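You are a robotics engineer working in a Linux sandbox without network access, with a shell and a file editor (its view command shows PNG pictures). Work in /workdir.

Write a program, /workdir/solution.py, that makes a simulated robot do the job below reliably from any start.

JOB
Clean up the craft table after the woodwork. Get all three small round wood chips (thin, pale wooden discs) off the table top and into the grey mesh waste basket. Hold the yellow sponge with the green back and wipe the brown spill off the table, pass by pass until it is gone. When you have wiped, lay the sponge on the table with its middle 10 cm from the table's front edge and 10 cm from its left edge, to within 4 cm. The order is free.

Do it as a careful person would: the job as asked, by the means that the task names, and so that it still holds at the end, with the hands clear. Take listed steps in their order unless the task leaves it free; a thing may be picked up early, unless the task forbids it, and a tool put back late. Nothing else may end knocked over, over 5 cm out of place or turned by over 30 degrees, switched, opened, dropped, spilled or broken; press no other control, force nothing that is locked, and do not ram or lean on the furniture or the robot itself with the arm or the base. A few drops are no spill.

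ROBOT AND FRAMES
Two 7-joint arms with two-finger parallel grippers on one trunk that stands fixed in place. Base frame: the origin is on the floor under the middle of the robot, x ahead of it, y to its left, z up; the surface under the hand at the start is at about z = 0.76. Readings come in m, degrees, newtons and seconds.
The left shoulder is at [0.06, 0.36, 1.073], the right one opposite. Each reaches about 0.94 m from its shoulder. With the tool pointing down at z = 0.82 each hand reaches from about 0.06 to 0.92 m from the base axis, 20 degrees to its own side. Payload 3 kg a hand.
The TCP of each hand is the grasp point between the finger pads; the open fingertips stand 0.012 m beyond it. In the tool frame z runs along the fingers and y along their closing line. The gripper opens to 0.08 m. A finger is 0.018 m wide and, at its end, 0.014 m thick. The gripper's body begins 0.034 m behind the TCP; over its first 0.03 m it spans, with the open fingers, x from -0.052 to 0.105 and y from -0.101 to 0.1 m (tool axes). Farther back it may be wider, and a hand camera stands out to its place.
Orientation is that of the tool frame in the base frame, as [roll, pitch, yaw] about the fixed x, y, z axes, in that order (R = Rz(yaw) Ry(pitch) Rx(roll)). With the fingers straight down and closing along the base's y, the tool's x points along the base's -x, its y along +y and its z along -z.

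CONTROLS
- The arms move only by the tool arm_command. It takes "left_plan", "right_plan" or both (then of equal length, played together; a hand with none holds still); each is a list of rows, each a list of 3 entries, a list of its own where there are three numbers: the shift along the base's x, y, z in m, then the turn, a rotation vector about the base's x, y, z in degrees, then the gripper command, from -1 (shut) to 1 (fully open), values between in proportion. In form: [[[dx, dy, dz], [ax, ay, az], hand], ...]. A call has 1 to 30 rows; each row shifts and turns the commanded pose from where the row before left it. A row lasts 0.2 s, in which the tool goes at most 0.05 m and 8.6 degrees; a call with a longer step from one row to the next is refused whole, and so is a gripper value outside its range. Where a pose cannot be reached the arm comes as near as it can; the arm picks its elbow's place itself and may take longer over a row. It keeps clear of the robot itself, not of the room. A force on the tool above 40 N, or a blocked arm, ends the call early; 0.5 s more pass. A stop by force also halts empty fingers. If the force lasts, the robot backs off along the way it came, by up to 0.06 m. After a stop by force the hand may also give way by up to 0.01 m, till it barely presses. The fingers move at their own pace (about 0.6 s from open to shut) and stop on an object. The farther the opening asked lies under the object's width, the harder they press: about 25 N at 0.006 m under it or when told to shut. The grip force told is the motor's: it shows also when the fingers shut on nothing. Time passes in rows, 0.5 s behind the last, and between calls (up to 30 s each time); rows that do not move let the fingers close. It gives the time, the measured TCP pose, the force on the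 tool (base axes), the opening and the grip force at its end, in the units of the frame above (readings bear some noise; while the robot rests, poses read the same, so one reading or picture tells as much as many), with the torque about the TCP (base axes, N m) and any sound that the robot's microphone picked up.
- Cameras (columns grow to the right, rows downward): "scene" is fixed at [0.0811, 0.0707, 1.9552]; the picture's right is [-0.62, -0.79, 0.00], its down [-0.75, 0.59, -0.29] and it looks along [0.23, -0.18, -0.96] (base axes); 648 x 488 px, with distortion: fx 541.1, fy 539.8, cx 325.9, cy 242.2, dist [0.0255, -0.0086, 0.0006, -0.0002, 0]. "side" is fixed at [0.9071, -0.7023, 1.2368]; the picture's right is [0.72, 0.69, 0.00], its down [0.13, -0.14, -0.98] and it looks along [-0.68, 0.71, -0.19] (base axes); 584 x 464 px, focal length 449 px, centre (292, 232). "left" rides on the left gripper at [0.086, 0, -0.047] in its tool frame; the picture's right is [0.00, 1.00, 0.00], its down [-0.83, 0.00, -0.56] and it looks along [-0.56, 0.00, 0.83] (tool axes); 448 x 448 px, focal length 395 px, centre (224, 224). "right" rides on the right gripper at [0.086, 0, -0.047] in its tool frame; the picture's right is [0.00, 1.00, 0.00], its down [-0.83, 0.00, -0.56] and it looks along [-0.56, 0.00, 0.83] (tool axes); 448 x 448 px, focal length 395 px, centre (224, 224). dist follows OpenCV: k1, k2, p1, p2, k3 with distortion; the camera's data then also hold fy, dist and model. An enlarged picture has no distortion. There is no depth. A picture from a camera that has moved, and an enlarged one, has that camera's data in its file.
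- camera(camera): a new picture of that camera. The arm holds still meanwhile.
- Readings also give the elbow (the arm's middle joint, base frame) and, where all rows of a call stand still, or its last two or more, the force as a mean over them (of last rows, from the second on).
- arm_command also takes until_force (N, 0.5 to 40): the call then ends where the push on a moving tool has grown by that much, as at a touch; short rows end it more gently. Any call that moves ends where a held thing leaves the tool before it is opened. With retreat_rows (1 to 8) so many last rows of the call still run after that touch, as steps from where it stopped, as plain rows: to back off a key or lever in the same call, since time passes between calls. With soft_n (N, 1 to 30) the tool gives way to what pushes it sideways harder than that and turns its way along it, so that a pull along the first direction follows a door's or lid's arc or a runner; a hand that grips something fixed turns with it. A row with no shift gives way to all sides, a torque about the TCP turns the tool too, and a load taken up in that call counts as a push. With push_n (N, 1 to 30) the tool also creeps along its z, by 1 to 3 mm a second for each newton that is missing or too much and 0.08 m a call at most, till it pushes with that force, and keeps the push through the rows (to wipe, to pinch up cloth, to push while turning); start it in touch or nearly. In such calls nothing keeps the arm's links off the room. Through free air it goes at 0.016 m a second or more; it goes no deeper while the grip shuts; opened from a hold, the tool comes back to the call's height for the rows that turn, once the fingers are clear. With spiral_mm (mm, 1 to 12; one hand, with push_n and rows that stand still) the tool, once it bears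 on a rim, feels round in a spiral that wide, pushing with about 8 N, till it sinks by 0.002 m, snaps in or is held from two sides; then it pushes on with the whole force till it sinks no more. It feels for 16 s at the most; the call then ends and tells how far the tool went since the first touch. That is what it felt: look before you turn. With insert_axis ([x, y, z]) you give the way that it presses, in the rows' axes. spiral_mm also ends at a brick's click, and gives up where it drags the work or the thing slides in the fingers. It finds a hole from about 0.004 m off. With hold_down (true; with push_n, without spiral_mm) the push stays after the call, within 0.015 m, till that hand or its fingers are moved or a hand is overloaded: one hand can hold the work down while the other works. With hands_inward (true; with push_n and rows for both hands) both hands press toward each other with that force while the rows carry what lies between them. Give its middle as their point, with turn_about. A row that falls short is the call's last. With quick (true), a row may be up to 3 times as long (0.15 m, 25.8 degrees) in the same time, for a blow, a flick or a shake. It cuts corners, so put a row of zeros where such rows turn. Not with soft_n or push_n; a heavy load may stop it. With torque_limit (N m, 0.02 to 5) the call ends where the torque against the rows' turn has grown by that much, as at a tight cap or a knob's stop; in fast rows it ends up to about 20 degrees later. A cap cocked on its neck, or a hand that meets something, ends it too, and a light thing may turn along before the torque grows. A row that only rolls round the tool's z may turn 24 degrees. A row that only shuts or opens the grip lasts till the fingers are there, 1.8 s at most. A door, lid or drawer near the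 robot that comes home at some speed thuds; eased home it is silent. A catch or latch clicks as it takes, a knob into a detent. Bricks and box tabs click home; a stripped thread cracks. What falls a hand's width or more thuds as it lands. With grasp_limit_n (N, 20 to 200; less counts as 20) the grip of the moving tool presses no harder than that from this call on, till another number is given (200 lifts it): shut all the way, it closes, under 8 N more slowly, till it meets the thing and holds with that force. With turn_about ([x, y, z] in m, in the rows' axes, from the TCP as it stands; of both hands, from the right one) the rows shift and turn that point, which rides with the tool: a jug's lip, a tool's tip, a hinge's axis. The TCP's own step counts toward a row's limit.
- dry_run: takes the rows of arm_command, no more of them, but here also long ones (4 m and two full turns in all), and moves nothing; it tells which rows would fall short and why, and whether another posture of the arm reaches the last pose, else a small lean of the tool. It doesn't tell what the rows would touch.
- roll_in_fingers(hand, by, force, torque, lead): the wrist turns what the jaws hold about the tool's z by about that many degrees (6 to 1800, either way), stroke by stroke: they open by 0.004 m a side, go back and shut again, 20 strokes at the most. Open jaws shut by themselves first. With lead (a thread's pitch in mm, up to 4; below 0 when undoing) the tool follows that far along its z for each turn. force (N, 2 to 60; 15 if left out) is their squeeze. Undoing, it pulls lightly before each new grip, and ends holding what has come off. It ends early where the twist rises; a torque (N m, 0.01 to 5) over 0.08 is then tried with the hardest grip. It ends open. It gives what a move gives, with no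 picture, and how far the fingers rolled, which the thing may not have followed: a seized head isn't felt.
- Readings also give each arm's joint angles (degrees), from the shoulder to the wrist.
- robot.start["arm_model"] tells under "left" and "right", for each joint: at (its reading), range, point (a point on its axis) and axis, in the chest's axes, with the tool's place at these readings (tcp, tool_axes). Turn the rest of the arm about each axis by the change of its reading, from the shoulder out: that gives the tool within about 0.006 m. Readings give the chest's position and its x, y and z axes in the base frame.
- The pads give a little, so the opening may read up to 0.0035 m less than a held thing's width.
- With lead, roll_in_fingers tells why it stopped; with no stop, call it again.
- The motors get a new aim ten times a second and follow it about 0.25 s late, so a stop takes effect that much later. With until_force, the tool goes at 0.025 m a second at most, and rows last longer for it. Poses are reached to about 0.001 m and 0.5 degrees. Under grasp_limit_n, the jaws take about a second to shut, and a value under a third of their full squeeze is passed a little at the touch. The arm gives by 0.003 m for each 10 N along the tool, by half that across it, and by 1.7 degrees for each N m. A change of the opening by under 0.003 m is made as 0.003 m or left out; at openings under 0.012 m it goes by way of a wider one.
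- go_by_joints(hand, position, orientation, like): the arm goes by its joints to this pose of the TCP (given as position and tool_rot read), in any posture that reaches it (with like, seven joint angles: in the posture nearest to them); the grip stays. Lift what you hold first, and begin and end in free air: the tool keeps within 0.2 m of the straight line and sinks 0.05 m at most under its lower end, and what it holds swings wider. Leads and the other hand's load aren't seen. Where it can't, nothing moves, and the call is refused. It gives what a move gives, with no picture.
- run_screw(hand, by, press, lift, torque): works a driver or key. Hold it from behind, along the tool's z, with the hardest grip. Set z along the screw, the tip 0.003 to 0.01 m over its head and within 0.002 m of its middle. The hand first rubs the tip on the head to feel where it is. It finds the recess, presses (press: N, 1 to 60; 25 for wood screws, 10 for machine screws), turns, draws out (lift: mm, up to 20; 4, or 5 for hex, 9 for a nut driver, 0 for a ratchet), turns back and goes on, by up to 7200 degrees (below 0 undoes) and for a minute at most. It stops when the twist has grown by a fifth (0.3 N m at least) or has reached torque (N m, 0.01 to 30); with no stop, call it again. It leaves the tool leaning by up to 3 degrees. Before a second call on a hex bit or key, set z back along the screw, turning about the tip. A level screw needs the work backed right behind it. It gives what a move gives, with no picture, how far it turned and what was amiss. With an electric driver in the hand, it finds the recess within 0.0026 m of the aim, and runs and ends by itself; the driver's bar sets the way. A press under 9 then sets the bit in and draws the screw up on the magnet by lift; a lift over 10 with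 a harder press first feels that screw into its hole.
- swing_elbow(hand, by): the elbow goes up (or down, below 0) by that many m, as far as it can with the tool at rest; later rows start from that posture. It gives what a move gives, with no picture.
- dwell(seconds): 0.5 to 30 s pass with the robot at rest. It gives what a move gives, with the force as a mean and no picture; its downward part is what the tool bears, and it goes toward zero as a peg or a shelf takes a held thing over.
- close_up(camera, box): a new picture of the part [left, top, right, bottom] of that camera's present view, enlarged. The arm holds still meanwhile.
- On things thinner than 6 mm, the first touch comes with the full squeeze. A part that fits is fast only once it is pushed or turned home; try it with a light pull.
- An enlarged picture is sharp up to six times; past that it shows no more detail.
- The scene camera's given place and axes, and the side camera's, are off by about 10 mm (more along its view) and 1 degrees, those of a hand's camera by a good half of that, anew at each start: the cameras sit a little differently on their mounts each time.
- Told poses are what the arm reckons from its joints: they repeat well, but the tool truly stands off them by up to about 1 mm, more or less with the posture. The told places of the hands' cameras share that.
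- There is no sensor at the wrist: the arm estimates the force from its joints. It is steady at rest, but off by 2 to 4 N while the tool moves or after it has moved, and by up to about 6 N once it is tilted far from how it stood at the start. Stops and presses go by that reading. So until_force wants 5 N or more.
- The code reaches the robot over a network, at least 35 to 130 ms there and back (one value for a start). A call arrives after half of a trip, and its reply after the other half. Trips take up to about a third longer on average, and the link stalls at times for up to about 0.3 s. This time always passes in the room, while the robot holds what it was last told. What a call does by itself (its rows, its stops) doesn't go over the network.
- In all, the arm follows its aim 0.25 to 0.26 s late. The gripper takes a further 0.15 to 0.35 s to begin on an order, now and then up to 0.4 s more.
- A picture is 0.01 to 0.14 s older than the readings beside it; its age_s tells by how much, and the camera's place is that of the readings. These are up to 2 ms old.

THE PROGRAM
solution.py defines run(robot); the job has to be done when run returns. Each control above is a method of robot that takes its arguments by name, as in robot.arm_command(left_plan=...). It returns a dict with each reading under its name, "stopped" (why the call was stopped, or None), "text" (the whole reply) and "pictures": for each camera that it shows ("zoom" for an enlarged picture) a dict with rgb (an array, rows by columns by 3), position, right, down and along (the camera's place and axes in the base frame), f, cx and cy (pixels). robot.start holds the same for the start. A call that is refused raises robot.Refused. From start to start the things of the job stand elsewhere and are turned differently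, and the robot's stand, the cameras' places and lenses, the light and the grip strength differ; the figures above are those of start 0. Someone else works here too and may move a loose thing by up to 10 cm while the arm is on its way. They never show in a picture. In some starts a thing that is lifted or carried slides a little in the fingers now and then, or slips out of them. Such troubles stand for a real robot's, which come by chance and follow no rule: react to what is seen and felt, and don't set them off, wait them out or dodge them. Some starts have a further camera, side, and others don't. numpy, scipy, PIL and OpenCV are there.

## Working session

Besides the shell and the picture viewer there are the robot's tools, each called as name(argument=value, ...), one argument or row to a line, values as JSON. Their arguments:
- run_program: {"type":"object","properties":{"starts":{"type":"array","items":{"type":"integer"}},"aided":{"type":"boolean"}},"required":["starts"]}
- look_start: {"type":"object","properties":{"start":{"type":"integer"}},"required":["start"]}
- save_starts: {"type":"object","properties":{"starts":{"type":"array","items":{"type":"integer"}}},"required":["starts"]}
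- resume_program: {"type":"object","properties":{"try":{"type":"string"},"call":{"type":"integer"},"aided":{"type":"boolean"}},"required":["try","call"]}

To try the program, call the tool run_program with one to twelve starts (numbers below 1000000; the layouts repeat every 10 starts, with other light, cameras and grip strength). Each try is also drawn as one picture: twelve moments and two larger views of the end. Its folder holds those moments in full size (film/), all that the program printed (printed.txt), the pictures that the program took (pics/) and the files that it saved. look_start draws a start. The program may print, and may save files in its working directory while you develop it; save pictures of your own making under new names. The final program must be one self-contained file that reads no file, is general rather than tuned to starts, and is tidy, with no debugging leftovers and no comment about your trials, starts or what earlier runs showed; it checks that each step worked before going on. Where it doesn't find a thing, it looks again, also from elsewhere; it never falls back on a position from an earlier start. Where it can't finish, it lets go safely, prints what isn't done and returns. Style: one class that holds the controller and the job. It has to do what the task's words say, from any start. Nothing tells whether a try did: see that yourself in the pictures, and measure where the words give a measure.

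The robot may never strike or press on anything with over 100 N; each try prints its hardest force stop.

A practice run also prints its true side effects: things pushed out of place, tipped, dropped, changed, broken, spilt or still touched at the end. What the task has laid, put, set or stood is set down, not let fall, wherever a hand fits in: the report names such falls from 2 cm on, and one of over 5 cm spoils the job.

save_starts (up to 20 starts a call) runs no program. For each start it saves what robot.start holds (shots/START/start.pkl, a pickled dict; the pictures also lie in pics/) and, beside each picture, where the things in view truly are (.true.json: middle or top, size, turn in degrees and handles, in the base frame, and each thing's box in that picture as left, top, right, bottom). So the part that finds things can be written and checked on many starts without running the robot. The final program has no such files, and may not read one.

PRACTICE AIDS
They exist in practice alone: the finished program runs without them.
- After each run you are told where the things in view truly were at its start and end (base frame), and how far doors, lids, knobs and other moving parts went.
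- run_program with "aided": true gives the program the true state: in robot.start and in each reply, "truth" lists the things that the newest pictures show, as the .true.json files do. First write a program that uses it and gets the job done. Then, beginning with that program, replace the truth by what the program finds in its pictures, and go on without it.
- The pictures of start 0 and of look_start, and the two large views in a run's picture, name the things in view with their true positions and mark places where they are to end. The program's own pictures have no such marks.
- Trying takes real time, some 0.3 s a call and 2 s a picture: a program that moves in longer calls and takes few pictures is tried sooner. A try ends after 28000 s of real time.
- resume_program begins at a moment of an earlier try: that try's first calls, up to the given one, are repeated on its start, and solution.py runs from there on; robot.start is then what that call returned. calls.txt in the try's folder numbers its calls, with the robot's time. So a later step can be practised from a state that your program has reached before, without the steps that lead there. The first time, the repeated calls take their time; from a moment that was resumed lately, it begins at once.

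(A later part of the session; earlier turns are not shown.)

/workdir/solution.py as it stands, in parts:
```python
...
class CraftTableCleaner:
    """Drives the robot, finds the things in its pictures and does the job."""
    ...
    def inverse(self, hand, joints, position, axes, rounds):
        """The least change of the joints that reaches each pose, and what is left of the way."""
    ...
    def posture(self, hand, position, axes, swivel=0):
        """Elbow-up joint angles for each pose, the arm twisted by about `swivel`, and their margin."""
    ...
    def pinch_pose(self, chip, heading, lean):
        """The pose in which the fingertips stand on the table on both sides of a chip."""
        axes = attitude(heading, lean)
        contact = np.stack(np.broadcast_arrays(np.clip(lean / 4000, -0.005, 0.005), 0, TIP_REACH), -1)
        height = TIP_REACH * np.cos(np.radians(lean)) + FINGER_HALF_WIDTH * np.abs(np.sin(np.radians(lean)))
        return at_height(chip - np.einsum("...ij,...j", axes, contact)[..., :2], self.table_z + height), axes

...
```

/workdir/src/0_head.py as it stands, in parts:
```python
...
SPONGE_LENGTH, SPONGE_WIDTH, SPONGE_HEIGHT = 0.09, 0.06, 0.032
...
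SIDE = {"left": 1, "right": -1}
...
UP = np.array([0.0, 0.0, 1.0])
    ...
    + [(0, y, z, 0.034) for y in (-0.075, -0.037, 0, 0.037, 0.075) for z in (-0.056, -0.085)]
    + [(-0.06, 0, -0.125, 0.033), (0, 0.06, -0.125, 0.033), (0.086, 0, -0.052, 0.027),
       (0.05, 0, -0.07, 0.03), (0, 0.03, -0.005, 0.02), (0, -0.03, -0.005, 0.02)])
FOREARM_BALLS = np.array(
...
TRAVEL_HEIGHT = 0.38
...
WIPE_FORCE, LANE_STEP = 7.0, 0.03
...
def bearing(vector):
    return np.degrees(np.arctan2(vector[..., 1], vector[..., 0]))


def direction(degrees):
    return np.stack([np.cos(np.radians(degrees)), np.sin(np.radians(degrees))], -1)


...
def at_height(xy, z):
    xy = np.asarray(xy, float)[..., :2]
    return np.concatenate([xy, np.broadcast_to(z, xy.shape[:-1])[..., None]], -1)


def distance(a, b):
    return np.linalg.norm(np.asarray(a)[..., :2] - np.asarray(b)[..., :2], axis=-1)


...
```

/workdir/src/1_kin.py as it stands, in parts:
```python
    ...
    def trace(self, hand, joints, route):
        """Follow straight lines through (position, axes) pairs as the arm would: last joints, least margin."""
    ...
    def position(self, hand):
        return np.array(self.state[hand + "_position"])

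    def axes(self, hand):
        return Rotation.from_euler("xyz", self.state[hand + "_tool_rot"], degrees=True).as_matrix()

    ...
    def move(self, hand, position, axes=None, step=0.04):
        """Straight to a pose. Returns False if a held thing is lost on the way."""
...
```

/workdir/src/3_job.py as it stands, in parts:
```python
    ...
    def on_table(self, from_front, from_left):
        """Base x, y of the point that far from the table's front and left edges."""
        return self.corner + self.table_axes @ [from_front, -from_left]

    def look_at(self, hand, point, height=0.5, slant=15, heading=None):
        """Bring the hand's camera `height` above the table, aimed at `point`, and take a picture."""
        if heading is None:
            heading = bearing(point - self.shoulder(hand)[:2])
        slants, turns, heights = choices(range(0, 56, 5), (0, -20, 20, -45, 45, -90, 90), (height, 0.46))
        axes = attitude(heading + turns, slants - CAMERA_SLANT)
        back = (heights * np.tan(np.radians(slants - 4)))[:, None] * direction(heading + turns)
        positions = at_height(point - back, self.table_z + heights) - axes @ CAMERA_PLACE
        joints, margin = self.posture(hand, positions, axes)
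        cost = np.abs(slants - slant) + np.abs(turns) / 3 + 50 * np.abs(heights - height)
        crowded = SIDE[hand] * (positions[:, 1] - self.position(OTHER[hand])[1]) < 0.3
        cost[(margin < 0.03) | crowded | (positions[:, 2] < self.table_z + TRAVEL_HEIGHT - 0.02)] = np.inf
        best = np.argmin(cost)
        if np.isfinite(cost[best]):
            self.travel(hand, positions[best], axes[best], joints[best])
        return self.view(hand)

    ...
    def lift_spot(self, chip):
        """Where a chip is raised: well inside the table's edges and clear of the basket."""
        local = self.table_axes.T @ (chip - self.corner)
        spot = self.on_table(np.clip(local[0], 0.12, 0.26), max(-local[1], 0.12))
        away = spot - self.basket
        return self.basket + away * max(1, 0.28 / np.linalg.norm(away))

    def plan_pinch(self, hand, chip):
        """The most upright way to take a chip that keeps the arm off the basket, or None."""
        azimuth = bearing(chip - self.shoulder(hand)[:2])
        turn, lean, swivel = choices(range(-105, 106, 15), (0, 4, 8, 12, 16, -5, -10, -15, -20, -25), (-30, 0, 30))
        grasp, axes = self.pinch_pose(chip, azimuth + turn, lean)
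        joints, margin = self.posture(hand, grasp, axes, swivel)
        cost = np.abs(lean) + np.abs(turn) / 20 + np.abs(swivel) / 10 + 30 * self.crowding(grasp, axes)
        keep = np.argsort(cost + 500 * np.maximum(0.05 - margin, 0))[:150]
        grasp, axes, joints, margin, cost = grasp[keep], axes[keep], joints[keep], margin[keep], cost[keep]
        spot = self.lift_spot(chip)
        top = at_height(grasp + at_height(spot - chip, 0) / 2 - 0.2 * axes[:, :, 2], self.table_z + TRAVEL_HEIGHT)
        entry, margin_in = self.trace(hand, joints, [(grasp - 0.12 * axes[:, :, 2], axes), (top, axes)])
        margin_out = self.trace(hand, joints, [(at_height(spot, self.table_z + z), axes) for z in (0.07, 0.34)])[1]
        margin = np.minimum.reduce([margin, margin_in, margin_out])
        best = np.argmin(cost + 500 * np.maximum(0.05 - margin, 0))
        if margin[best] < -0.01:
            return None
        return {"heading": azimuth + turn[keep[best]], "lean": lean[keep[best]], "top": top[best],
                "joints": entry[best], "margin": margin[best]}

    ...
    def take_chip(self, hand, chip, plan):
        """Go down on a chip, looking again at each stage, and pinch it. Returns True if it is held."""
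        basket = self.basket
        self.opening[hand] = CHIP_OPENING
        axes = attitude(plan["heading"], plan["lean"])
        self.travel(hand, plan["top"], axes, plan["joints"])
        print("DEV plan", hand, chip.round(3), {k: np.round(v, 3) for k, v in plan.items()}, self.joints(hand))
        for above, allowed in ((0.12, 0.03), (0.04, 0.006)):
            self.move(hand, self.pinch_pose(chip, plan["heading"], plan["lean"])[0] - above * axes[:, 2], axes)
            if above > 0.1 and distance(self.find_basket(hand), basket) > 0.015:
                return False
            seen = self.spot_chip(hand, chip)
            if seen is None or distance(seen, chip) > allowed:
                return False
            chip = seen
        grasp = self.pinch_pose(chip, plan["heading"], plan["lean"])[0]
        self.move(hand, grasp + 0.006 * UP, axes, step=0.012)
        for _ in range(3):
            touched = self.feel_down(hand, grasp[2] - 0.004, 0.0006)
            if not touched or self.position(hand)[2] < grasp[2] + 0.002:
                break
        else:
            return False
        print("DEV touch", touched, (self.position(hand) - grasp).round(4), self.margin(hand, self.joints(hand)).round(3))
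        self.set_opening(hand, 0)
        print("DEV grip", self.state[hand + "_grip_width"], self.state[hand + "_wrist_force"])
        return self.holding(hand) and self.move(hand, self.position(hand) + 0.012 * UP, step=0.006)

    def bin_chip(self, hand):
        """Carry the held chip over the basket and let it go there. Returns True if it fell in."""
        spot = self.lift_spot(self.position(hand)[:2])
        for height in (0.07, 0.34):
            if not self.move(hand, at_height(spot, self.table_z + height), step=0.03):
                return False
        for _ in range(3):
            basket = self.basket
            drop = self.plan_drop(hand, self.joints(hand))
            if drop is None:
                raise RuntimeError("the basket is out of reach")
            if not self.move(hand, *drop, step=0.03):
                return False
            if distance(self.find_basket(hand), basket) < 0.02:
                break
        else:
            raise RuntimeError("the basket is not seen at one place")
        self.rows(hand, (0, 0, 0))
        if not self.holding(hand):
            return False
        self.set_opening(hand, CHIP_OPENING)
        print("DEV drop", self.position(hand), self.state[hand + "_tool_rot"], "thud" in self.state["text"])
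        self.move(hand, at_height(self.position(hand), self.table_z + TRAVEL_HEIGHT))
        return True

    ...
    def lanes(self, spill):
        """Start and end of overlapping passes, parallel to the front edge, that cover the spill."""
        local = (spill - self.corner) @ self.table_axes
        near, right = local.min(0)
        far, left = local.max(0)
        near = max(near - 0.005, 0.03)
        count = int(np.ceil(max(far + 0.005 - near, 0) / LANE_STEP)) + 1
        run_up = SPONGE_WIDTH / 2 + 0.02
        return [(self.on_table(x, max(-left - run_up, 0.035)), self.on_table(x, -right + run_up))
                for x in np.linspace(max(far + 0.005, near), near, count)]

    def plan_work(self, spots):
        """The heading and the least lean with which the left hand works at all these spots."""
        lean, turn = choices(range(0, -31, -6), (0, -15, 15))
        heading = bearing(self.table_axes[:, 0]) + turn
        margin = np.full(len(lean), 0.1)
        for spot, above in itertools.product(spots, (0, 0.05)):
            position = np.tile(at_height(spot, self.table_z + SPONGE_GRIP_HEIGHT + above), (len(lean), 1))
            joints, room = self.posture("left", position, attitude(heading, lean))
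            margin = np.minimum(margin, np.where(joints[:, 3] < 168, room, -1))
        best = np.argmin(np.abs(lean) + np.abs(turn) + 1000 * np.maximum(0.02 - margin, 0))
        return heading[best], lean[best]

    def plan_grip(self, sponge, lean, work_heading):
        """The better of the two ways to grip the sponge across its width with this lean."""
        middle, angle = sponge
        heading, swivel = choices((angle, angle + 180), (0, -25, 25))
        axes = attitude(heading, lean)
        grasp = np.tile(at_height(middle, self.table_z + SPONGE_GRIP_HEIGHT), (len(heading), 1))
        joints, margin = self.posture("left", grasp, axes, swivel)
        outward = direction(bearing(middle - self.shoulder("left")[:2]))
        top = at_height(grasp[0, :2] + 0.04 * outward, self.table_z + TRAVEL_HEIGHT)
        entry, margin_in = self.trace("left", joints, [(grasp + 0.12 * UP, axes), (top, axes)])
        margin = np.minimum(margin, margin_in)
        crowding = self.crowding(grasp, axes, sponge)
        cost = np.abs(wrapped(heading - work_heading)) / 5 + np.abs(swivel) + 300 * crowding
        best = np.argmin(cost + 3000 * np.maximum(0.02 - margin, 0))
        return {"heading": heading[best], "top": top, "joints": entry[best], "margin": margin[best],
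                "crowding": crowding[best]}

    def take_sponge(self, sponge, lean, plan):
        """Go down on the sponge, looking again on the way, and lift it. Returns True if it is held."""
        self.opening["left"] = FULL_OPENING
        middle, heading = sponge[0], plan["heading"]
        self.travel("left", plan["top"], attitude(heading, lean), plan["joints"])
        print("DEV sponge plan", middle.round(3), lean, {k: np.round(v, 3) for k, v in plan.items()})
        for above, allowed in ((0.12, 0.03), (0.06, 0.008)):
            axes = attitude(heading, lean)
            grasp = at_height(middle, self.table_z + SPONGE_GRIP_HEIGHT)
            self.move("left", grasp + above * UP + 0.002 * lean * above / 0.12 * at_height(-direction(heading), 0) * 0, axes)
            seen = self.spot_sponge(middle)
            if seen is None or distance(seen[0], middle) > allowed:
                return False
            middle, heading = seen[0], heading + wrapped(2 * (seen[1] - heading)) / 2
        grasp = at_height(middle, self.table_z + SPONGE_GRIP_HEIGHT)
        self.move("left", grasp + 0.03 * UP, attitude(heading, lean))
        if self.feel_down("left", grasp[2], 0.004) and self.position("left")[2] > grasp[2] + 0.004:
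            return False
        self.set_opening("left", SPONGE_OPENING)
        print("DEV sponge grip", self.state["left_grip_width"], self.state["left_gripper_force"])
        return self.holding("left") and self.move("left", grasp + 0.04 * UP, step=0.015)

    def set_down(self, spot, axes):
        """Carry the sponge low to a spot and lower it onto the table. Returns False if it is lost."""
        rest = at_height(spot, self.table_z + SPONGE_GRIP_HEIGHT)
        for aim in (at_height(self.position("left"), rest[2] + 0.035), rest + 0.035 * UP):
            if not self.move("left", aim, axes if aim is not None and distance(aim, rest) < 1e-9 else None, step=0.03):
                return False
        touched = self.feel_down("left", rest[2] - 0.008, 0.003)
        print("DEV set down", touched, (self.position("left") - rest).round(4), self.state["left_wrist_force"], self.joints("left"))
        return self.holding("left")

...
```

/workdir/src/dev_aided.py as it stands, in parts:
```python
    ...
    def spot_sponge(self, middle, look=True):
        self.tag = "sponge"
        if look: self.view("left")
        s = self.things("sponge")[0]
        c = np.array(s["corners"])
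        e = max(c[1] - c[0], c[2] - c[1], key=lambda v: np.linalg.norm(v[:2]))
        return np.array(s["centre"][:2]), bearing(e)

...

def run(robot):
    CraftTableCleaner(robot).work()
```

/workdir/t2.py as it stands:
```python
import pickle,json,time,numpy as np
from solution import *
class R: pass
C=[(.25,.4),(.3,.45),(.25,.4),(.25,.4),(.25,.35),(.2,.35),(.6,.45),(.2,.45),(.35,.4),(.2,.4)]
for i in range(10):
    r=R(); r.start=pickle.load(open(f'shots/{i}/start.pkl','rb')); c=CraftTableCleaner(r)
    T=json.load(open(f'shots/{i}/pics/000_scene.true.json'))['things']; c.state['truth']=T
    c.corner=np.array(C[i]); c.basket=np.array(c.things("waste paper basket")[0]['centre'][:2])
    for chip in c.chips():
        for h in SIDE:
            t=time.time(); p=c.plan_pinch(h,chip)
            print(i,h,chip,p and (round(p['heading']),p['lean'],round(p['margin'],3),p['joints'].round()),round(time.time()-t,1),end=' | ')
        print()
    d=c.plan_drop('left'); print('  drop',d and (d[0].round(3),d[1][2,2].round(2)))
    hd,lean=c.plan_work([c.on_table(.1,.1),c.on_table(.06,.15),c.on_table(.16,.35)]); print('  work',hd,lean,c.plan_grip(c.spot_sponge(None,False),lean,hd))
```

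```bash
cd /workdir; python3 - <<'E'
import re
p='src/3_job.py'; s=open(p).read()
s=s.replace('''        top = at_height(grasp + at_height(spot - chip, 0) / 2 - 0.2 * axes[:, :, 2], self.table_z + TRAVEL_HEIGHT)
        entry, margin_in = self.trace(hand, joints, [(grasp - 0.12 * axes[:, :, 2], axes), (top, axes)])
        margin_out = self.trace(hand, joints, [(at_height(spot, self.table_z + z), axes) for z in (0.07, 0.34)])[1]
''','''        hover = grasp - 0.12 * axes[:, :, 2]
        top = self.overhead(hand, spot)
        entry, margin_in = self.trace(hand, joints, [(hover, axes), (at_height(spot, hover[:, 2].max() + 0.03), axes), (top, axes)])
        margin_out = self.trace(hand, joints, [(at_height(spot, self.table_z + 0.07), axes), (top, axes)])[1]
''')
s=s.replace('''"top": top[best],''','''"top": top,''')
s=s.replace('''        for above, allowed in ((0.12, 0.03), (0.04, 0.006)):
''','''        self.move(hand, at_height(self.lift_spot(chip), self.table_z + 0.16))
        for above, allowed in ((0.12, 0.03), (0.04, 0.006)):
''')
s=s.replace('''at_height(spot, hover[:, 2].max() + 0.03)''','at_height(spot, self.table_z + 0.16)')
s=s.replace('''        for height in (0.07, 0.34):
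            if not self.move(hand, at_height(spot, self.table_z + height), step=0.03):
''','''        for aim in (at_height(spot, self.table_z + 0.07), self.overhead(hand, spot)):
            if not self.move(hand, aim, step=0.03):
''')
s=s.replace("0.28 / np.linalg","0.31 / np.linalg")
s=s.replace('''        outward = direction(bearing(middle - self.shoulder("left")[:2]))
        top = at_height(grasp[0, :2] + 0.04 * outward, self.table_z + TRAVEL_HEIGHT)
''','''        top = self.overhead("left", middle)
''')
s=s.replace('''    def look_at(''','''    def overhead(self, hand, point):
        """The place at travel height nearest to above `point` that is in easy reach."""
        shoulder = self.shoulder(hand)[:2]
        span = np.clip(distance(point, shoulder), 0.38, 0.62)
        return at_height(shoulder + span * direction(bearing(point - shoulder)), self.table_z + TRAVEL_HEIGHT)

    def look_at(''')
s=s.replace('''        near = max(near - 0.005, 0.03)
        count = int(np.ceil(max(far + 0.005 - near, 0) / LANE_STEP)) + 1
        run_up = SPONGE_WIDTH / 2 + 0.02
        return [(self.on_table(x, max(-left - run_up, 0.035)), self.on_table(x, -right + run_up))
                for x in np.linspace(max(far + 0.005, near), near, count)]
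''','''        inset = min(0.015, (far - near) / 2)
        near, far = np.maximum([near + inset, far - inset], 0.04)
        count = int(np.ceil((far - near) / LANE_STEP)) + 1
        return [(self.on_table(x, -right + SPONGE_WIDTH / 2 + 0.025), self.on_table(x, max(-left - 0.03, 0.035)))
                for x in np.linspace(far, near, count)]
''')
s=s.replace(" + 0.002 * lean * above / 0.12 * at_height(-direction(heading), 0) * 0","")
s=s.replace('''        for aim in (at_height(self.position("left"), rest[2] + 0.035), rest + 0.035 * UP):
            if not self.move("left", aim, axes if aim is not None and distance(aim, rest) < 1e-9 else None, step=0.03):
                return False
''','''        if not (self.move("left", at_height(self.position("left"), rest[2] + 0.025), step=0.02)
                and self.move("left", rest + 0.025 * UP, axes, step=0.03)):
            return False
''')
s=s.replace("itertools.product(spots, (0, 0.05))","itertools.product(spots, (0, 0.03))").replace("joints[:, 3] < 168","joints[:, 3] < 169")
s=s.replace('''best = np.argmin(np.abs(lean) + np.abs(turn) + 1000 * np.maximum(0.02 - margin, 0))''','''best = np.argmin(np.abs(lean) + np.abs(turn) + 1000 * np.maximum(0.02 - margin, 0))''')
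open(p,'w').write(s)
p='t2.py'; s=open(p).read()
s=s.replace("c.on_table(.06,.15),c.on_table(.16,.35)","c.on_table(.07,.17),c.on_table(.16,.35)").replace("for h in SIDE","for h in ['left']").replace("c.plan_grip(c.spot_sponge(None,False),lean,hd)","c.plan_grip(c.spot_sponge(None,False),lean,hd)['margin']").replace("        print()\n","").replace("print(i,h,chip","print(i,chip").replace(",p['joints'].round()),round(time.time()-t,1)",")").replace("d[1][2,2].round(2)))","d[1][2,2].round(2)),end='')")
open(p,'w').write(s)
E
cd src; cat 0_head.py 1_kin.py 3_job.py dev_aided.py > ../solution.py; cd ..; python3 t2.py | sed 's/np.float64//g;s/array//g' | tr -s ' ' | tr -d '()'
```

```text
0 [ 0.392 -0.042] -65, 8.0, 0.047 | 0 [ 0.503 -0.086] -90, 4.0, 0.046 | 0 [0.485 0.004] -40, 0.0, 0.074 | drop [ 0.379, -0.272, 1.095], -1.0 work 0.0 -12.0 0.1
1 [ 0.503 -0.012] -40, 0.0, 0.05 | 1 [0.542 0.124] -26, 0.0, 0.1 | 1 [ 0.329 -0.004] -54, 0.0, 0.071 | drop [ 0.45 , -0.276, 1.095], -1.0 work 0.0 -6.0 0.1
2 [ 0.436 -0.074] -64, 4.0, 0.031 | 2 [0.457 0.002] -42, 0.0, 0.075 | 2 [0.262 0.128] -49, -5.0, 0.1 | drop [ 0.394, -0.284, 1.095], -1.0 work 0.0 -12.0 0.1
3 [ 0.475 -0.03 ] -73, 8.0, 0.048 | 3 [0.269 0.186] -40, -15.0, 0.1 | 3 [ 0.382 -0.034] -51, 8.0, 0.031 | drop [ 0.425, -0.25 , 1.095], -1.0 work 0.0 -12.0 0.1
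4 [ 0.402 -0.118] -54, 4.0, -0.0 | 4 [ 0.344 -0.016] -53, 0.0, 0.081 | 4 [ 0.491 -0.036] -43, 0.0, 0.068 | drop [ 0.391, -0.305, 1.095], -1.0 work 0.0 -6.0 0.1
5 [ 0.267 -0.176] -69, 0.0, 0.076 | 5 [ 0.297 -0.046] -60, 0.0, 0.1 | 5 [ 0.307 -0.137] -64, 0.0, 0.1 | drop [ 0.348, -0.466, 1.131], -0.77 work 0.0 -18.0 0.1
6 [0.692 0.049] -26, 0.0, 0.098 | 6 [0.629 0.007] -32, 0.0, 0.086 | 6 [ 0.665 -0.063] -35, 8.0, 0.037 | drop [ 0.727, -0.261, 1.14 ], -0.64 work 0.0 0.0 0.1
7 [ 0.369 -0.021] -66, 8.0, 0.026 | 7 [0.323 0.02 ] -52, 4.0, 0.053 | 7 [0.366 0.141] -36, 0.0, 0.1 | drop [ 0.349, -0.226, 1.095], -1.0 work 0.0 -30.0 0.02255433377930894
8 [ 0.401 -0.017] -48, 0.0, 0.1 | 8 [ 0.609 -0.154] -88, 8.0, 0.028 | 8 [ 0.529 -0.115] -60, 8.0, 0.038 | drop [ 0.518, -0.333, 1.113], -0.94 work 0.0 0.0 0.1
9 [0.394 0.115] -36, 0.0, 0.1 | 9 [ 0.223 -0.011] -66, 0.0, 0.1 | 9 [ 0.398 -0.089] -53, 0.0, 0.1 | drop [ 0.337, -0.443, 1.122], -0.87 work 0.0 -24.0 0.1
```

```bash
cd /workdir; cat > t3.py <<'E'
import pickle,json,time,numpy as np
from solution import *
class R: pass
i=4
r=R(); r.start=pickle.load(open(f'shots/{i}/start.pkl','rb')); c=CraftTableCleaner(r)
c.corner=np.array([.25,.35]); c.basket=np.array([.366,-.305]); chip=np.array([.402,-.118])
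for sw in(0,30,-30):
  for hd in (-54,-100):
    lean=np.array([0,4,8,12,16.]); g,a=c.pinch_pose(chip,hd+0*lean,lean); j,m=c.posture('left',g,a,sw); print(sw,hd,m.round(3),j[-1].round(),c.inverse('left',j,g,a,2)[1].round(4))
E
python3 t3.py
```

```text
0 -54 [-0.004  0.001  0.005  0.008  0.011] [ 55.  34.  -0. 127.  -0.   2.   1.] [0. 0. 0. 0. 0.]
0 -100 [-0.021 -0.013 -0.004  0.005  0.014] [ 43.  35.  12. 123.  24.  13. -71.] [0. 0. 0. 0. 0.]
30 -54 [-0.004  0.001  0.005  0.008  0.011] [ 43.  35.   7. 125. -32.   4.  25.] [0. 0. 0. 0. 0.]
30 -100 [-0.021 -0.013 -0.004  0.005  0.014] [ 26.  38.  25. 124. -10.  11. -46.] [0. 0. 0. 0. 0.]
-30 -54 [-0.004  0.001  0.005  0.008  0.011] [ 66.  35.  -7. 125.  31.   4. -24.] [0. 0. 0. 0. 0.]
-30 -100 [-0.021 -0.013 -0.004  0.005  0.013] [ 62.  35.  -5. 121.  48.  19. -88.] [0. 0. 0. 0. 0.]
```

```bash
cd /workdir; python3 - <<'E'
p='src/0_head.py'; s=open(p).read()
s=s.replace("[(-0.06, 0, -0.125, 0.033), (0, 0.06, -0.125, 0.033), (0.086, 0, -0.052, 0.027),\n       (0.05, 0, -0.07, 0.03), (0, 0.03, -0.005, 0.02), (0, -0.03, -0.005, 0.02)])",
"[(0, -0.06, -0.125, 0.033), (0, 0.06, -0.125, 0.033), (-0.024, 0, -0.058, 0.03), (0.05, 0, -0.07, 0.03),\n       (0.086, 0, -0.052, 0.027), (0, 0.03, -0.005, 0.02), (0, -0.03, -0.005, 0.02)])")
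open(p,'w').write(s)
E
cd src; cat 0_head.py 1_kin.py 3_job.py dev_aided.py > ../solution.py; cd ..; python3 t2.py | sed 's/np.float64//g;s/array//g' | tr -s ' ' | tr -d '()' | cut -c1-130
```

```text
0 [ 0.392 -0.042] -80, 0.0, 0.051 | 0 [ 0.503 -0.086] -90, 4.0, 0.05 | 0 [0.485 0.004] -40, 0.0, 0.074 | drop [ 0.379, -0.272, 1.0
1 [ 0.503 -0.012] -40, 0.0, 0.05 | 1 [0.542 0.124] -26, 0.0, 0.1 | 1 [ 0.329 -0.004] -54, 0.0, 0.1 | drop [ 0.45 , -0.276, 1.095],
2 [ 0.436 -0.074] -79, 4.0, 0.051 | 2 [0.457 0.002] -42, 0.0, 0.075 | 2 [0.262 0.128] -49, -5.0, 0.1 | drop [ 0.394, -0.284, 1.095
3 [ 0.475 -0.03 ] -88, 0.0, 0.05 | 3 [0.269 0.186] -40, -15.0, 0.1 | 3 [ 0.382 -0.034] -66, 4.0, 0.053 | drop [ 0.425, -0.25 , 1.0
4 [ 0.402 -0.118] -84, 4.0, 0.027 | 4 [ 0.344 -0.016] -53, 0.0, 0.099 | 4 [ 0.491 -0.036] -43, 0.0, 0.068 | drop [ 0.391, -0.305, 
5 [ 0.267 -0.176] -69, 0.0, 0.1 | 5 [ 0.297 -0.046] -60, 0.0, 0.1 | 5 [ 0.307 -0.137] -64, 0.0, 0.1 | drop [ 0.348, -0.466, 1.131]
6 [0.692 0.049] -26, 0.0, 0.098 | 6 [0.629 0.007] -32, 0.0, 0.086 | 6 [ 0.665 -0.063] -50, 4.0, 0.053 | drop [ 0.727, -0.261, 1.14
7 [ 0.369 -0.021] -81, 4.0, 0.046 | 7 [0.323 0.02 ] -52, 0.0, 0.051 | 7 [0.366 0.141] -36, 0.0, 0.1 | drop [ 0.349, -0.226, 1.095]
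8 [ 0.401 -0.017] -48, 0.0, 0.1 | 8 [ 0.609 -0.154] -88, 8.0, 0.041 | 8 [ 0.529 -0.115] -75, 4.0, 0.057 | drop [ 0.518, -0.333, 1.
9 [0.394 0.115] -36, 0.0, 0.1 | 9 [ 0.223 -0.011] -66, 0.0, 0.1 | 9 [ 0.398 -0.089] -53, 0.0, 0.1 | drop [ 0.337, -0.443, 1.122], 
```

run_program(
  starts=[4,7,6],
  aided=true,
)

```text
start 4: the program ran to its end; ended at 148 s after 104 calls; force stops 0; side effects: none; picture: runs/004_start4/film.png
truly, at the start (base frame, m): wooden disc middle [0.402, -0.118, 0.762], turned 89.0 degrees; waste paper basket middle [0.366, -0.305, 0.905], turned -164.0 degrees; wooden disc middle [0.344, -0.016, 0.762], turned 13.0 degrees; wooden disc middle [0.491, -0.036, 0.762], turned 162.0 degrees; sponge middle [0.461, 0.256, 0.776]
truly, at the end (base frame, m): wooden disc middle [0.352, -0.327, 0.766], turned 107.0 degrees; waste paper basket middle [0.366, -0.305, 0.905], turned -164.0 degrees; wooden disc middle [0.39, -0.305, 0.766], turned 3.0 degrees; wooden disc middle [0.356, -0.281, 0.766], turned 139.0 degrees; sponge middle [0.35, 0.249, 0.776]; table front strip top [0.385, -0.55, 0.76], turned -90.0 degrees; blue card offcut middle [0.386, -0.3, 0.764], turned -156.0 degrees; red card offcut middle [0.39, -0.305, 0.764], turned -144.0 degrees; white card offcut middle [0.32, -0.318, 0.764], turned -69.0 degrees
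truly, parts that move: heat tool switch slides from 0 (shut) to 10 (open) mm: -0 at the start, -0 to -0 on the way, -0 at the end
88, 125.419,  -0.484,  70.215,  -3.688]), 'margin': np.float64(0.099)} [[ 49.9 -15.6  -1.  125.4  -0.3  70.2  -4. ]]
DEV touch True [ 0.0006  0.0008 -0.0001] [0.1]
DEV grip 0.0235 [-0.3, 1.9, 0.6]
DEV drop [ 0.3902 -0.305   1.0948] [179.7, -0.2, 116.4] True
DEV plan left [ 0.491 -0.036] {'heading': np.float64(-42.584), 'lean': np.float64(0.0), 'top': array([ 0.497, -0.024,  1.14 ]), 'joints': array([ 4.16960e+01,  3.62700e+00, -3.76000e-01,  1.03762e+02,
        2.30000e-02,  7.26180e+01, -1.27200e+00]), 'margin': np.float64(0.068)} [[ 4.04e+01  3.50e+00  1.00e+00  1.04e+02 -1.00e-01  7.23e+01 -1.20e+00]]
DEV touch True [ 0.0004  0.0002 -0.0002] [0.078]
DEV grip 0.0235 [-0.7, 0.3, 1.2]
DEV drop [ 0.3535 -0.2828  1.0946] [179.8, -0.2, 114.7] True
DEV plan left [ 0.402 -0.118] {'heading': np.float64(-84.423), 'lean': np.float64(4.0), 'top': array([ 4.25e-01, -1.00e-03,  1.14e+00]), 'joints': array([ 45.978, -10.198,  -2.004, 120.6  ,   2.438,  66.57 , -41.34 ]), 'margin': np.float64(0.027)} [[ 44.8 -10.1  -0.9 120.5   2.6  66.7 -41.4]]
DEV touch True [ 0.0003  0.0005 -0.0005] [0.028]
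DEV grip 0.0235 [0.5, 0.7, 2.1]
DEV drop [ 0.3529 -0.3271  1.0948] [180.0, 0.2, 113.3] True
DEV lanes [[[0.357, -0.014], [0.357, 0.175]], [[0.337, -0.014], [0.337, 0.175]], [[0.316, -0.014], [0.316, 0.175]]]
DEV sponge plan [0.461 0.256] -6.0 {'heading': np.float64(12.947), 'top': array([0.461, 0.256, 1.14 ]), 'joints': array([ 12.618, -22.462,   0.646, 130.757,   2.961,  77.116,  25.351]), 'margin': np.float64(0.1), 'crowding': np.float64(0.0)}
DEV sponge grip 0.0437 5.9
DEV set down True [0.0001 0.0003 0.0006] [0.1, 1.9, 1.9] [[ 36.8  23.1  12.8 137.9  -1.6  23.5  50.3]]
DEV stroke None [0.3575 0.1738 0.7828] [-0.7, -2.9, 6.6] 5.4 [-179.8, -5.7, -179.9]
DEV stroke None [ 0.3579 -0.0101  0.782 ] [0.6, 5.2, 7.0] 6.0 [179.7, -5.9, -179.8]
DEV set down True [ 0.0006 -0.0005  0.0004] [0.8, 1.5, 3.0] [[ 38.3  21.9  13.1 140.2  -0.9  22.3  51.2]]
DEV stroke None [0.3378 0.1743 0.7835] [1.2, -3.9, 6.7] 5.8 [-179.8, -5.8, 179.6]
DEV stroke None [ 0.3367 -0.0122  0.7826] [0.3, 3.1, 6.3] 6.1 [-179.9, -6.0, 179.8]
DEV set down True [ 0.0005 -0.0009  0.0034] [-0.4, -0.5, 1.5] [[ 40.   20.3  13.5 142.5  -0.3  21.4  53. ]]
DEV stroke None [0.317  0.1743 0.7833] [0.6, -2.7, 4.6] 6.2 [-179.9, -5.8, 179.7]
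DEV stroke None [ 0.3172 -0.0113  0.7819] [-0.3, 4.5, 6.7] 5.9 [179.6, -5.9, -180.0]
DEV set down True [ 0.0003 -0.0009 -0.0002] [0.1, 0.8, 2.0] [[ 16.5   7.6   5.  166.7   8.3  11.3  13.6]]

start 7: the program ran to its end; ended at 142 s after 104 calls; force stops 0; side effects: none; picture: runs/004_start7/film.png
truly, at the start (base frame, m): wooden disc middle [0.369, -0.021, 0.762], turned -51.0 degrees; waste paper basket middle [0.324, -0.226, 0.905], turned 97.0 degrees; wooden disc middle [0.323, 0.02, 0.762], turned 101.0 degrees; wooden disc middle [0.366, 0.141, 0.762], turned -122.0 degrees; sponge middle [0.441, 0.06, 0.776]; table front strip top [0.335, -0.45, 0.76], turned -90.0 degrees; heat tool switch middle [0.557, 0.3, 0.833], slid to -0.0 (shut 0.0, open 0.01)
truly, at the end (base frame, m): wooden disc middle [0.31, -0.246, 0.766], turned -38.0 degrees; waste paper basket middle [0.324, -0.226, 0.905], turned 97.0 degrees; wooden disc middle [0.309, -0.203, 0.766], turned 88.0 degrees; wooden disc middle [0.349, -0.227, 0.766], turned -149.0 degrees; sponge middle [0.299, 0.35, 0.776]; table front strip top [0.335, -0.45, 0.76], turned -90.0 degrees
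truly, parts that move: heat tool switch slides from 0 (shut) to 10 (open) mm: -0 at the start, -0 to -0 on the way, -0 at the end
joints': array([ 3.56120e+01, -3.22700e+01, -5.00000e-03,  1.39839e+02,
       -4.00000e-03,  7.24340e+01,  2.00000e-03]), 'margin': np.float64(0.1)} [[ 35.2 -32.2   0.3 139.8   0.2  72.5  -0.3]]
DEV touch True [-0.0001 -0.0001  0.0008] [0.1]
DEV grip 0.0236 [-0.1, -0.5, 0.3]
DEV drop [ 0.3498 -0.2263  1.0948] [179.7, -0.1, 116.7] True
DEV plan left [0.323 0.02 ] {'heading': np.float64(-52.298), 'lean': np.float64(0.0), 'top': array([0.323, 0.084, 1.14 ]), 'joints': array([ 49.226, -32.123,  -2.348, 139.704,  -1.311,  72.406,  -4.664]), 'margin': np.float64(0.051)} [[ 48.  -32.1  -1.4 139.7  -0.7  72.4  -5.2]]
DEV touch True [ 0.0005 -0.0009  0.0007] [0.058]
DEV grip 0.0236 [0.8, -0.5, 0.5]
DEV drop [ 0.3106 -0.205   1.0948] [179.8, 0.1, 114.0] True
DEV plan left [ 0.369 -0.021] {'heading': np.float64(-80.975), 'lean': np.float64(4.0), 'top': array([0.39 , 0.077, 1.14 ]), 'joints': array([ 42.583, -23.966,  -2.634, 133.879,   1.675,  67.048, -41.439]), 'margin': np.float64(0.046)} [[ 42.  -23.7  -2.2 133.6   1.9  67.3 -41.7]]
DEV touch True [ 0.0004 -0.0003  0.0009] [0.046]
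DEV grip 0.0236 [-0.9, 1.0, 0.4]
DEV drop [ 0.3113 -0.2469  1.0948] [-179.8, 0.1, 112.2] True
DEV lanes [[[0.311, 0.087], [0.311, 0.272]], [[0.292, 0.087], [0.292, 0.272]], [[0.272, 0.087], [0.272, 0.272]]]
DEV sponge plan [0.441 0.06 ] -30.0 {'heading': np.float64(280.814), 'top': array([0.441, 0.06 , 1.14 ]), 'joints': array([ 47.016,   2.39 ,  -1.556, 103.969, -16.262,  98.925, -32.65 ]), 'margin': np.float64(0.023), 'crowding': np.float64(0.0)}
DEV sponge grip 0.0439 5.1
DEV set down True [ 0.0005  0.0003 -0.0015] [0.1, -0.9, 3.9] [[ 39.4  18.4   1.8 143.8  26.9  44.4  17.5]]
DEV stroke None [0.3124 0.2714 0.7827] [0.0, -6.0, 7.2] 5.9 [-179.8, -29.7, -180.0]
DEV stroke None [0.3109 0.091  0.782 ] [-0.3, 3.2, 7.9] 6.8 [179.6, -29.7, -179.7]
DEV set down True [ 0.0009  0.0001 -0.0004] [-1.3, -2.6, 3.8] [[ 37.7  16.8   5.2 146.6  27.9  42.7  18.1]]
DEV stroke None [0.2906 0.2716 0.7827] [-0.1, -5.3, 6.0] 6.1 [-179.6, -29.8, 179.9]
DEV stroke None [0.2926 0.0896 0.7822] [-1.1, 2.4, 7.2] 5.8 [-179.9, -30.0, -179.9]
DEV set down True [0.0006 0.     0.0002] [1.5, -1.4, 2.3] [[ 36.4  15.6   8.4 148.9  28.5  41.6  18.9]]
DEV stroke None [0.274  0.2716 0.7832] [-0.1, -5.1, 4.1] 6.0 [-179.8, -30.2, 179.7]
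DEV stroke None [0.2723 0.0889 0.7821] [-0.6, 1.4, 7.7] 6.2 [179.6, -30.3, -180.0]
DEV set down True [ 0.0004  0.0003 -0.0013] [-1.3, -1.8, 3.0] [[ 13.    8.1 -10.1 162.8   4.   39.6  -1.4]]

start 6: the program ran to its end; ended at 150 s after 104 calls; force stops 0; side effects: none; picture: runs/004_start6/film.png
truly, at the start (base frame, m): wooden disc middle [0.692, 0.049, 0.762], turned -89.0 degrees; waste paper basket middle [0.717, -0.275, 0.905], turned 106.0 degrees; wooden disc middle [0.629, 0.007, 0.762], turned -13.0 degrees; wooden disc middle [0.665, -0.063, 0.762], turned 85.0 degrees; sponge middle [0.797, 0.35, 0.776]; table front strip top [0.735, -0.45, 0.76], turned -90.0 degrees
truly, at the end (base frame, m): wooden disc middle [0.731, -0.267, 0.766], turned -106.0 degrees; waste paper basket middle [0.717, -0.275, 0.905], turned 106.0 degrees; wooden disc middle [0.707, -0.256, 0.766], turned -25.0 degrees; wooden disc middle [0.711, -0.305, 0.766], turned 88.0 degrees; sponge middle [0.7, 0.349, 0.776]; table front strip top [0.735, -0.45, 0.76], turned -90.0 degrees
truly, parts that move: heat tool switch slides from 0 (shut) to 10 (open) mm: -0 at the start, -0 to -0 on the way, -0 at the end
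 array([0.621, 0.096, 1.14 ]), 'joints': array([ 2.5380e+01,  1.0711e+01, -1.8100e-01,  9.4523e+01,  3.9000e-02,
        7.4765e+01, -9.8700e-01]), 'margin': np.float64(0.098)} [[25.6 10.5 -0.3 94.8  0.1 74.4 -1.2]]
DEV touch True [0.0001 0.0003 0.0007] [0.1]
DEV grip 0.0235 [0.6, 0.2, -0.3]
DEV drop [ 0.7275 -0.2623  1.1406] [-179.8, 50.1, 137.3] True
DEV plan left [0.629 0.007] {'heading': np.float64(-31.8), 'lean': np.float64(0.0), 'top': array([0.616, 0.086, 1.14 ]), 'joints': array([27.229, 10.714, -1.142, 94.523,  0.225, 74.766, -5.745]), 'margin': np.float64(0.086)} [[25.3 10.5  1.  94.9 -0.1 74.4 -5.4]]
DEV touch True [ 0.0005 -0.0001  0.0009] [0.1]
DEV grip 0.0235 [-0.4, 0.3, -0.2]
DEV drop [ 0.7051 -0.2532  1.1311] [179.9, 40.0, 136.3] True
DEV plan left [ 0.665 -0.063] {'heading': np.float64(-49.948), 'lean': np.float64(4.0), 'top': array([0.617, 0.086, 1.14 ]), 'joints': array([ 26.375,   8.367,  -0.731,  98.557,   1.875,  69.44 , -24.888]), 'margin': np.float64(0.053)} [[ 24.    8.3   2.   98.8   1.4  69.1 -24.6]]
DEV touch True [0.0001 0.0001 0.0007] [0.053]
DEV grip 0.0235 [-0.4, -0.5, 0.6]
DEV drop [ 0.7042 -0.2972  1.1498] [179.8, 59.9, 134.3] True
DEV lanes [[[0.71, 0.09], [0.71, 0.268]], [[0.691, 0.09], [0.691, 0.268]], [[0.671, 0.09], [0.671, 0.268]]]
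DEV sponge plan [0.797 0.35 ] 0.0 {'heading': np.float64(278.31), 'top': array([0.68 , 0.352, 1.14 ]), 'joints': array([ 7.5600e-01,  1.0728e+01, -1.0000e-03,  9.4501e+01,  5.0000e-03,
        7.4771e+01, -8.0928e+01]), 'margin': np.float64(0.1), 'crowding': np.float64(0.0)}
DEV sponge grip 0.0432 5.9
DEV set down True [ 0.0004  0.     -0.0001] [-0.1, -0.5, 2.1] [[ 32.4  50.1 -11.9  87.2  13.2  44.2  14.8]]
DEV stroke None [0.7108 0.2659 0.781 ] [0.6, -3.1, 7.5] 6.9 [-179.6, 0.1, 179.9]
DEV stroke None [0.7114 0.0958 0.7803] [0.7, 5.6, 7.9] 7.1 [179.8, 0.1, -179.9]
DEV set down True [ 0.0009 -0.0003  0.0003] [-0.2, 2.3, 2.1] [[ 32.1  47.  -10.2  92.6  11.4  41.4  16.5]]
DEV stroke None [0.69   0.2659 0.7814] [1.4, -3.3, 3.8] 6.4 [-179.7, 0.1, 179.9]
DEV stroke None [0.6921 0.0949 0.7804] [0.5, 5.5, 5.5] 6.9 [179.8, 0.1, -179.9]
DEV set down True [ 0.0015 -0.0003 -0.0018] [-0.7, 0.7, 2.3] [[31.6 44.4 -8.6 97.8  9.9 38.2 17.3]]
DEV stroke None [0.6713 0.2658 0.7806] [0.8, -5.0, 6.0] 7.1 [-179.5, 0.4, 179.5]
DEV stroke None [0.6712 0.0953 0.7804] [0.7, 4.4, 7.1] 6.5 [-180.0, 0.3, 179.7]
DEV set down True [ 0.0008 -0.0007 -0.0011] [-0.3, 0.9, 2.3] [[  9.5  40.7  -8.9 104.8  10.1  35.6  -5.4]]
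```

```bash
cd /workdir; cat > topng.py <<'E'
import sys,pickle,cv2,numpy as np,os
out,cols,size=sys.argv[1],int(sys.argv[2]),int(sys.argv[3]); ims=[]
for f in sys.argv[4:]:
    im=pickle.load(open(f,'rb'))['pic']['rgb'][:,:,::-1]; k=size/max(im.shape[:2]); im=cv2.resize(im,None,fx=k,fy=k,interpolation=cv2.INTER_AREA)
    c=np.zeros((size,size,3),np.uint8); c[:im.shape[0],:im.shape[1]]=im[:size,:size]
    cv2.putText(c,f.split('_start')[-1][:-4],(4,14),0,.45,(0,255,255),1); ims.append(c)
while len(ims)%cols: ims.append(np.zeros_like(ims[0]))
cv2.imwrite(out,np.vstack([np.hstack(ims[i:i+cols]) for i in range(0,len(ims),cols)]))
E
ls runs/004_start4/ | tr '\n' ' '; python3 topng.py m.png 5 380 runs/004_start7/v0[1-9]* runs/004_start7/v2[1-9]* runs/004_start6/v0[13]* runs/004_start6/*end* runs/004_start4/*end*
python3 - <<'E'
p='/workdir/src/dev_aided.py'; s=open(p).read()
s=s.replace('''def run(robot):
''','''_print = print
def print(*a):
    if str(a[0]).startswith("DEV"):
        with open("log.txt", "a") as f: _print(*[" ".join(str(x).split()) for x in a], file=f)
        if "FAILED" not in a[0] and "refused" not in a[0]: return
    _print(*a)


def run(robot):
''')
open(p,'w').write(s)
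E
cd src; cat 0_head.py 1_kin.py 3_job.py dev_aided.py > ../solution.py
```

```text
calls.txt film film.png pics printed.txt solution.py v01_first_right.pkl v02_first_scene.pkl v03_first_left.pkl v04_survey_left.pkl v05_survey_left.pkl v06_basket_right.pkl v07_chip_left.pkl v08_chip_left.pkl v09_basket_right.pkl v10_dropped_left.pkl v11_basket_right.pkl v12_chip_left.pkl v13_chip_left.pkl v14_basket_right.pkl v15_dropped_left.pkl v16_basket_right.pkl v17_chip_left.pkl v18_chip_left.pkl v19_basket_right.pkl v20_dropped_left.pkl v21_spill_left.pkl v22_sponge_left.pkl v23_sponge_left.pkl v24_mid_left.pkl v25_end_left.pkl v26_end_left.pkl 
```

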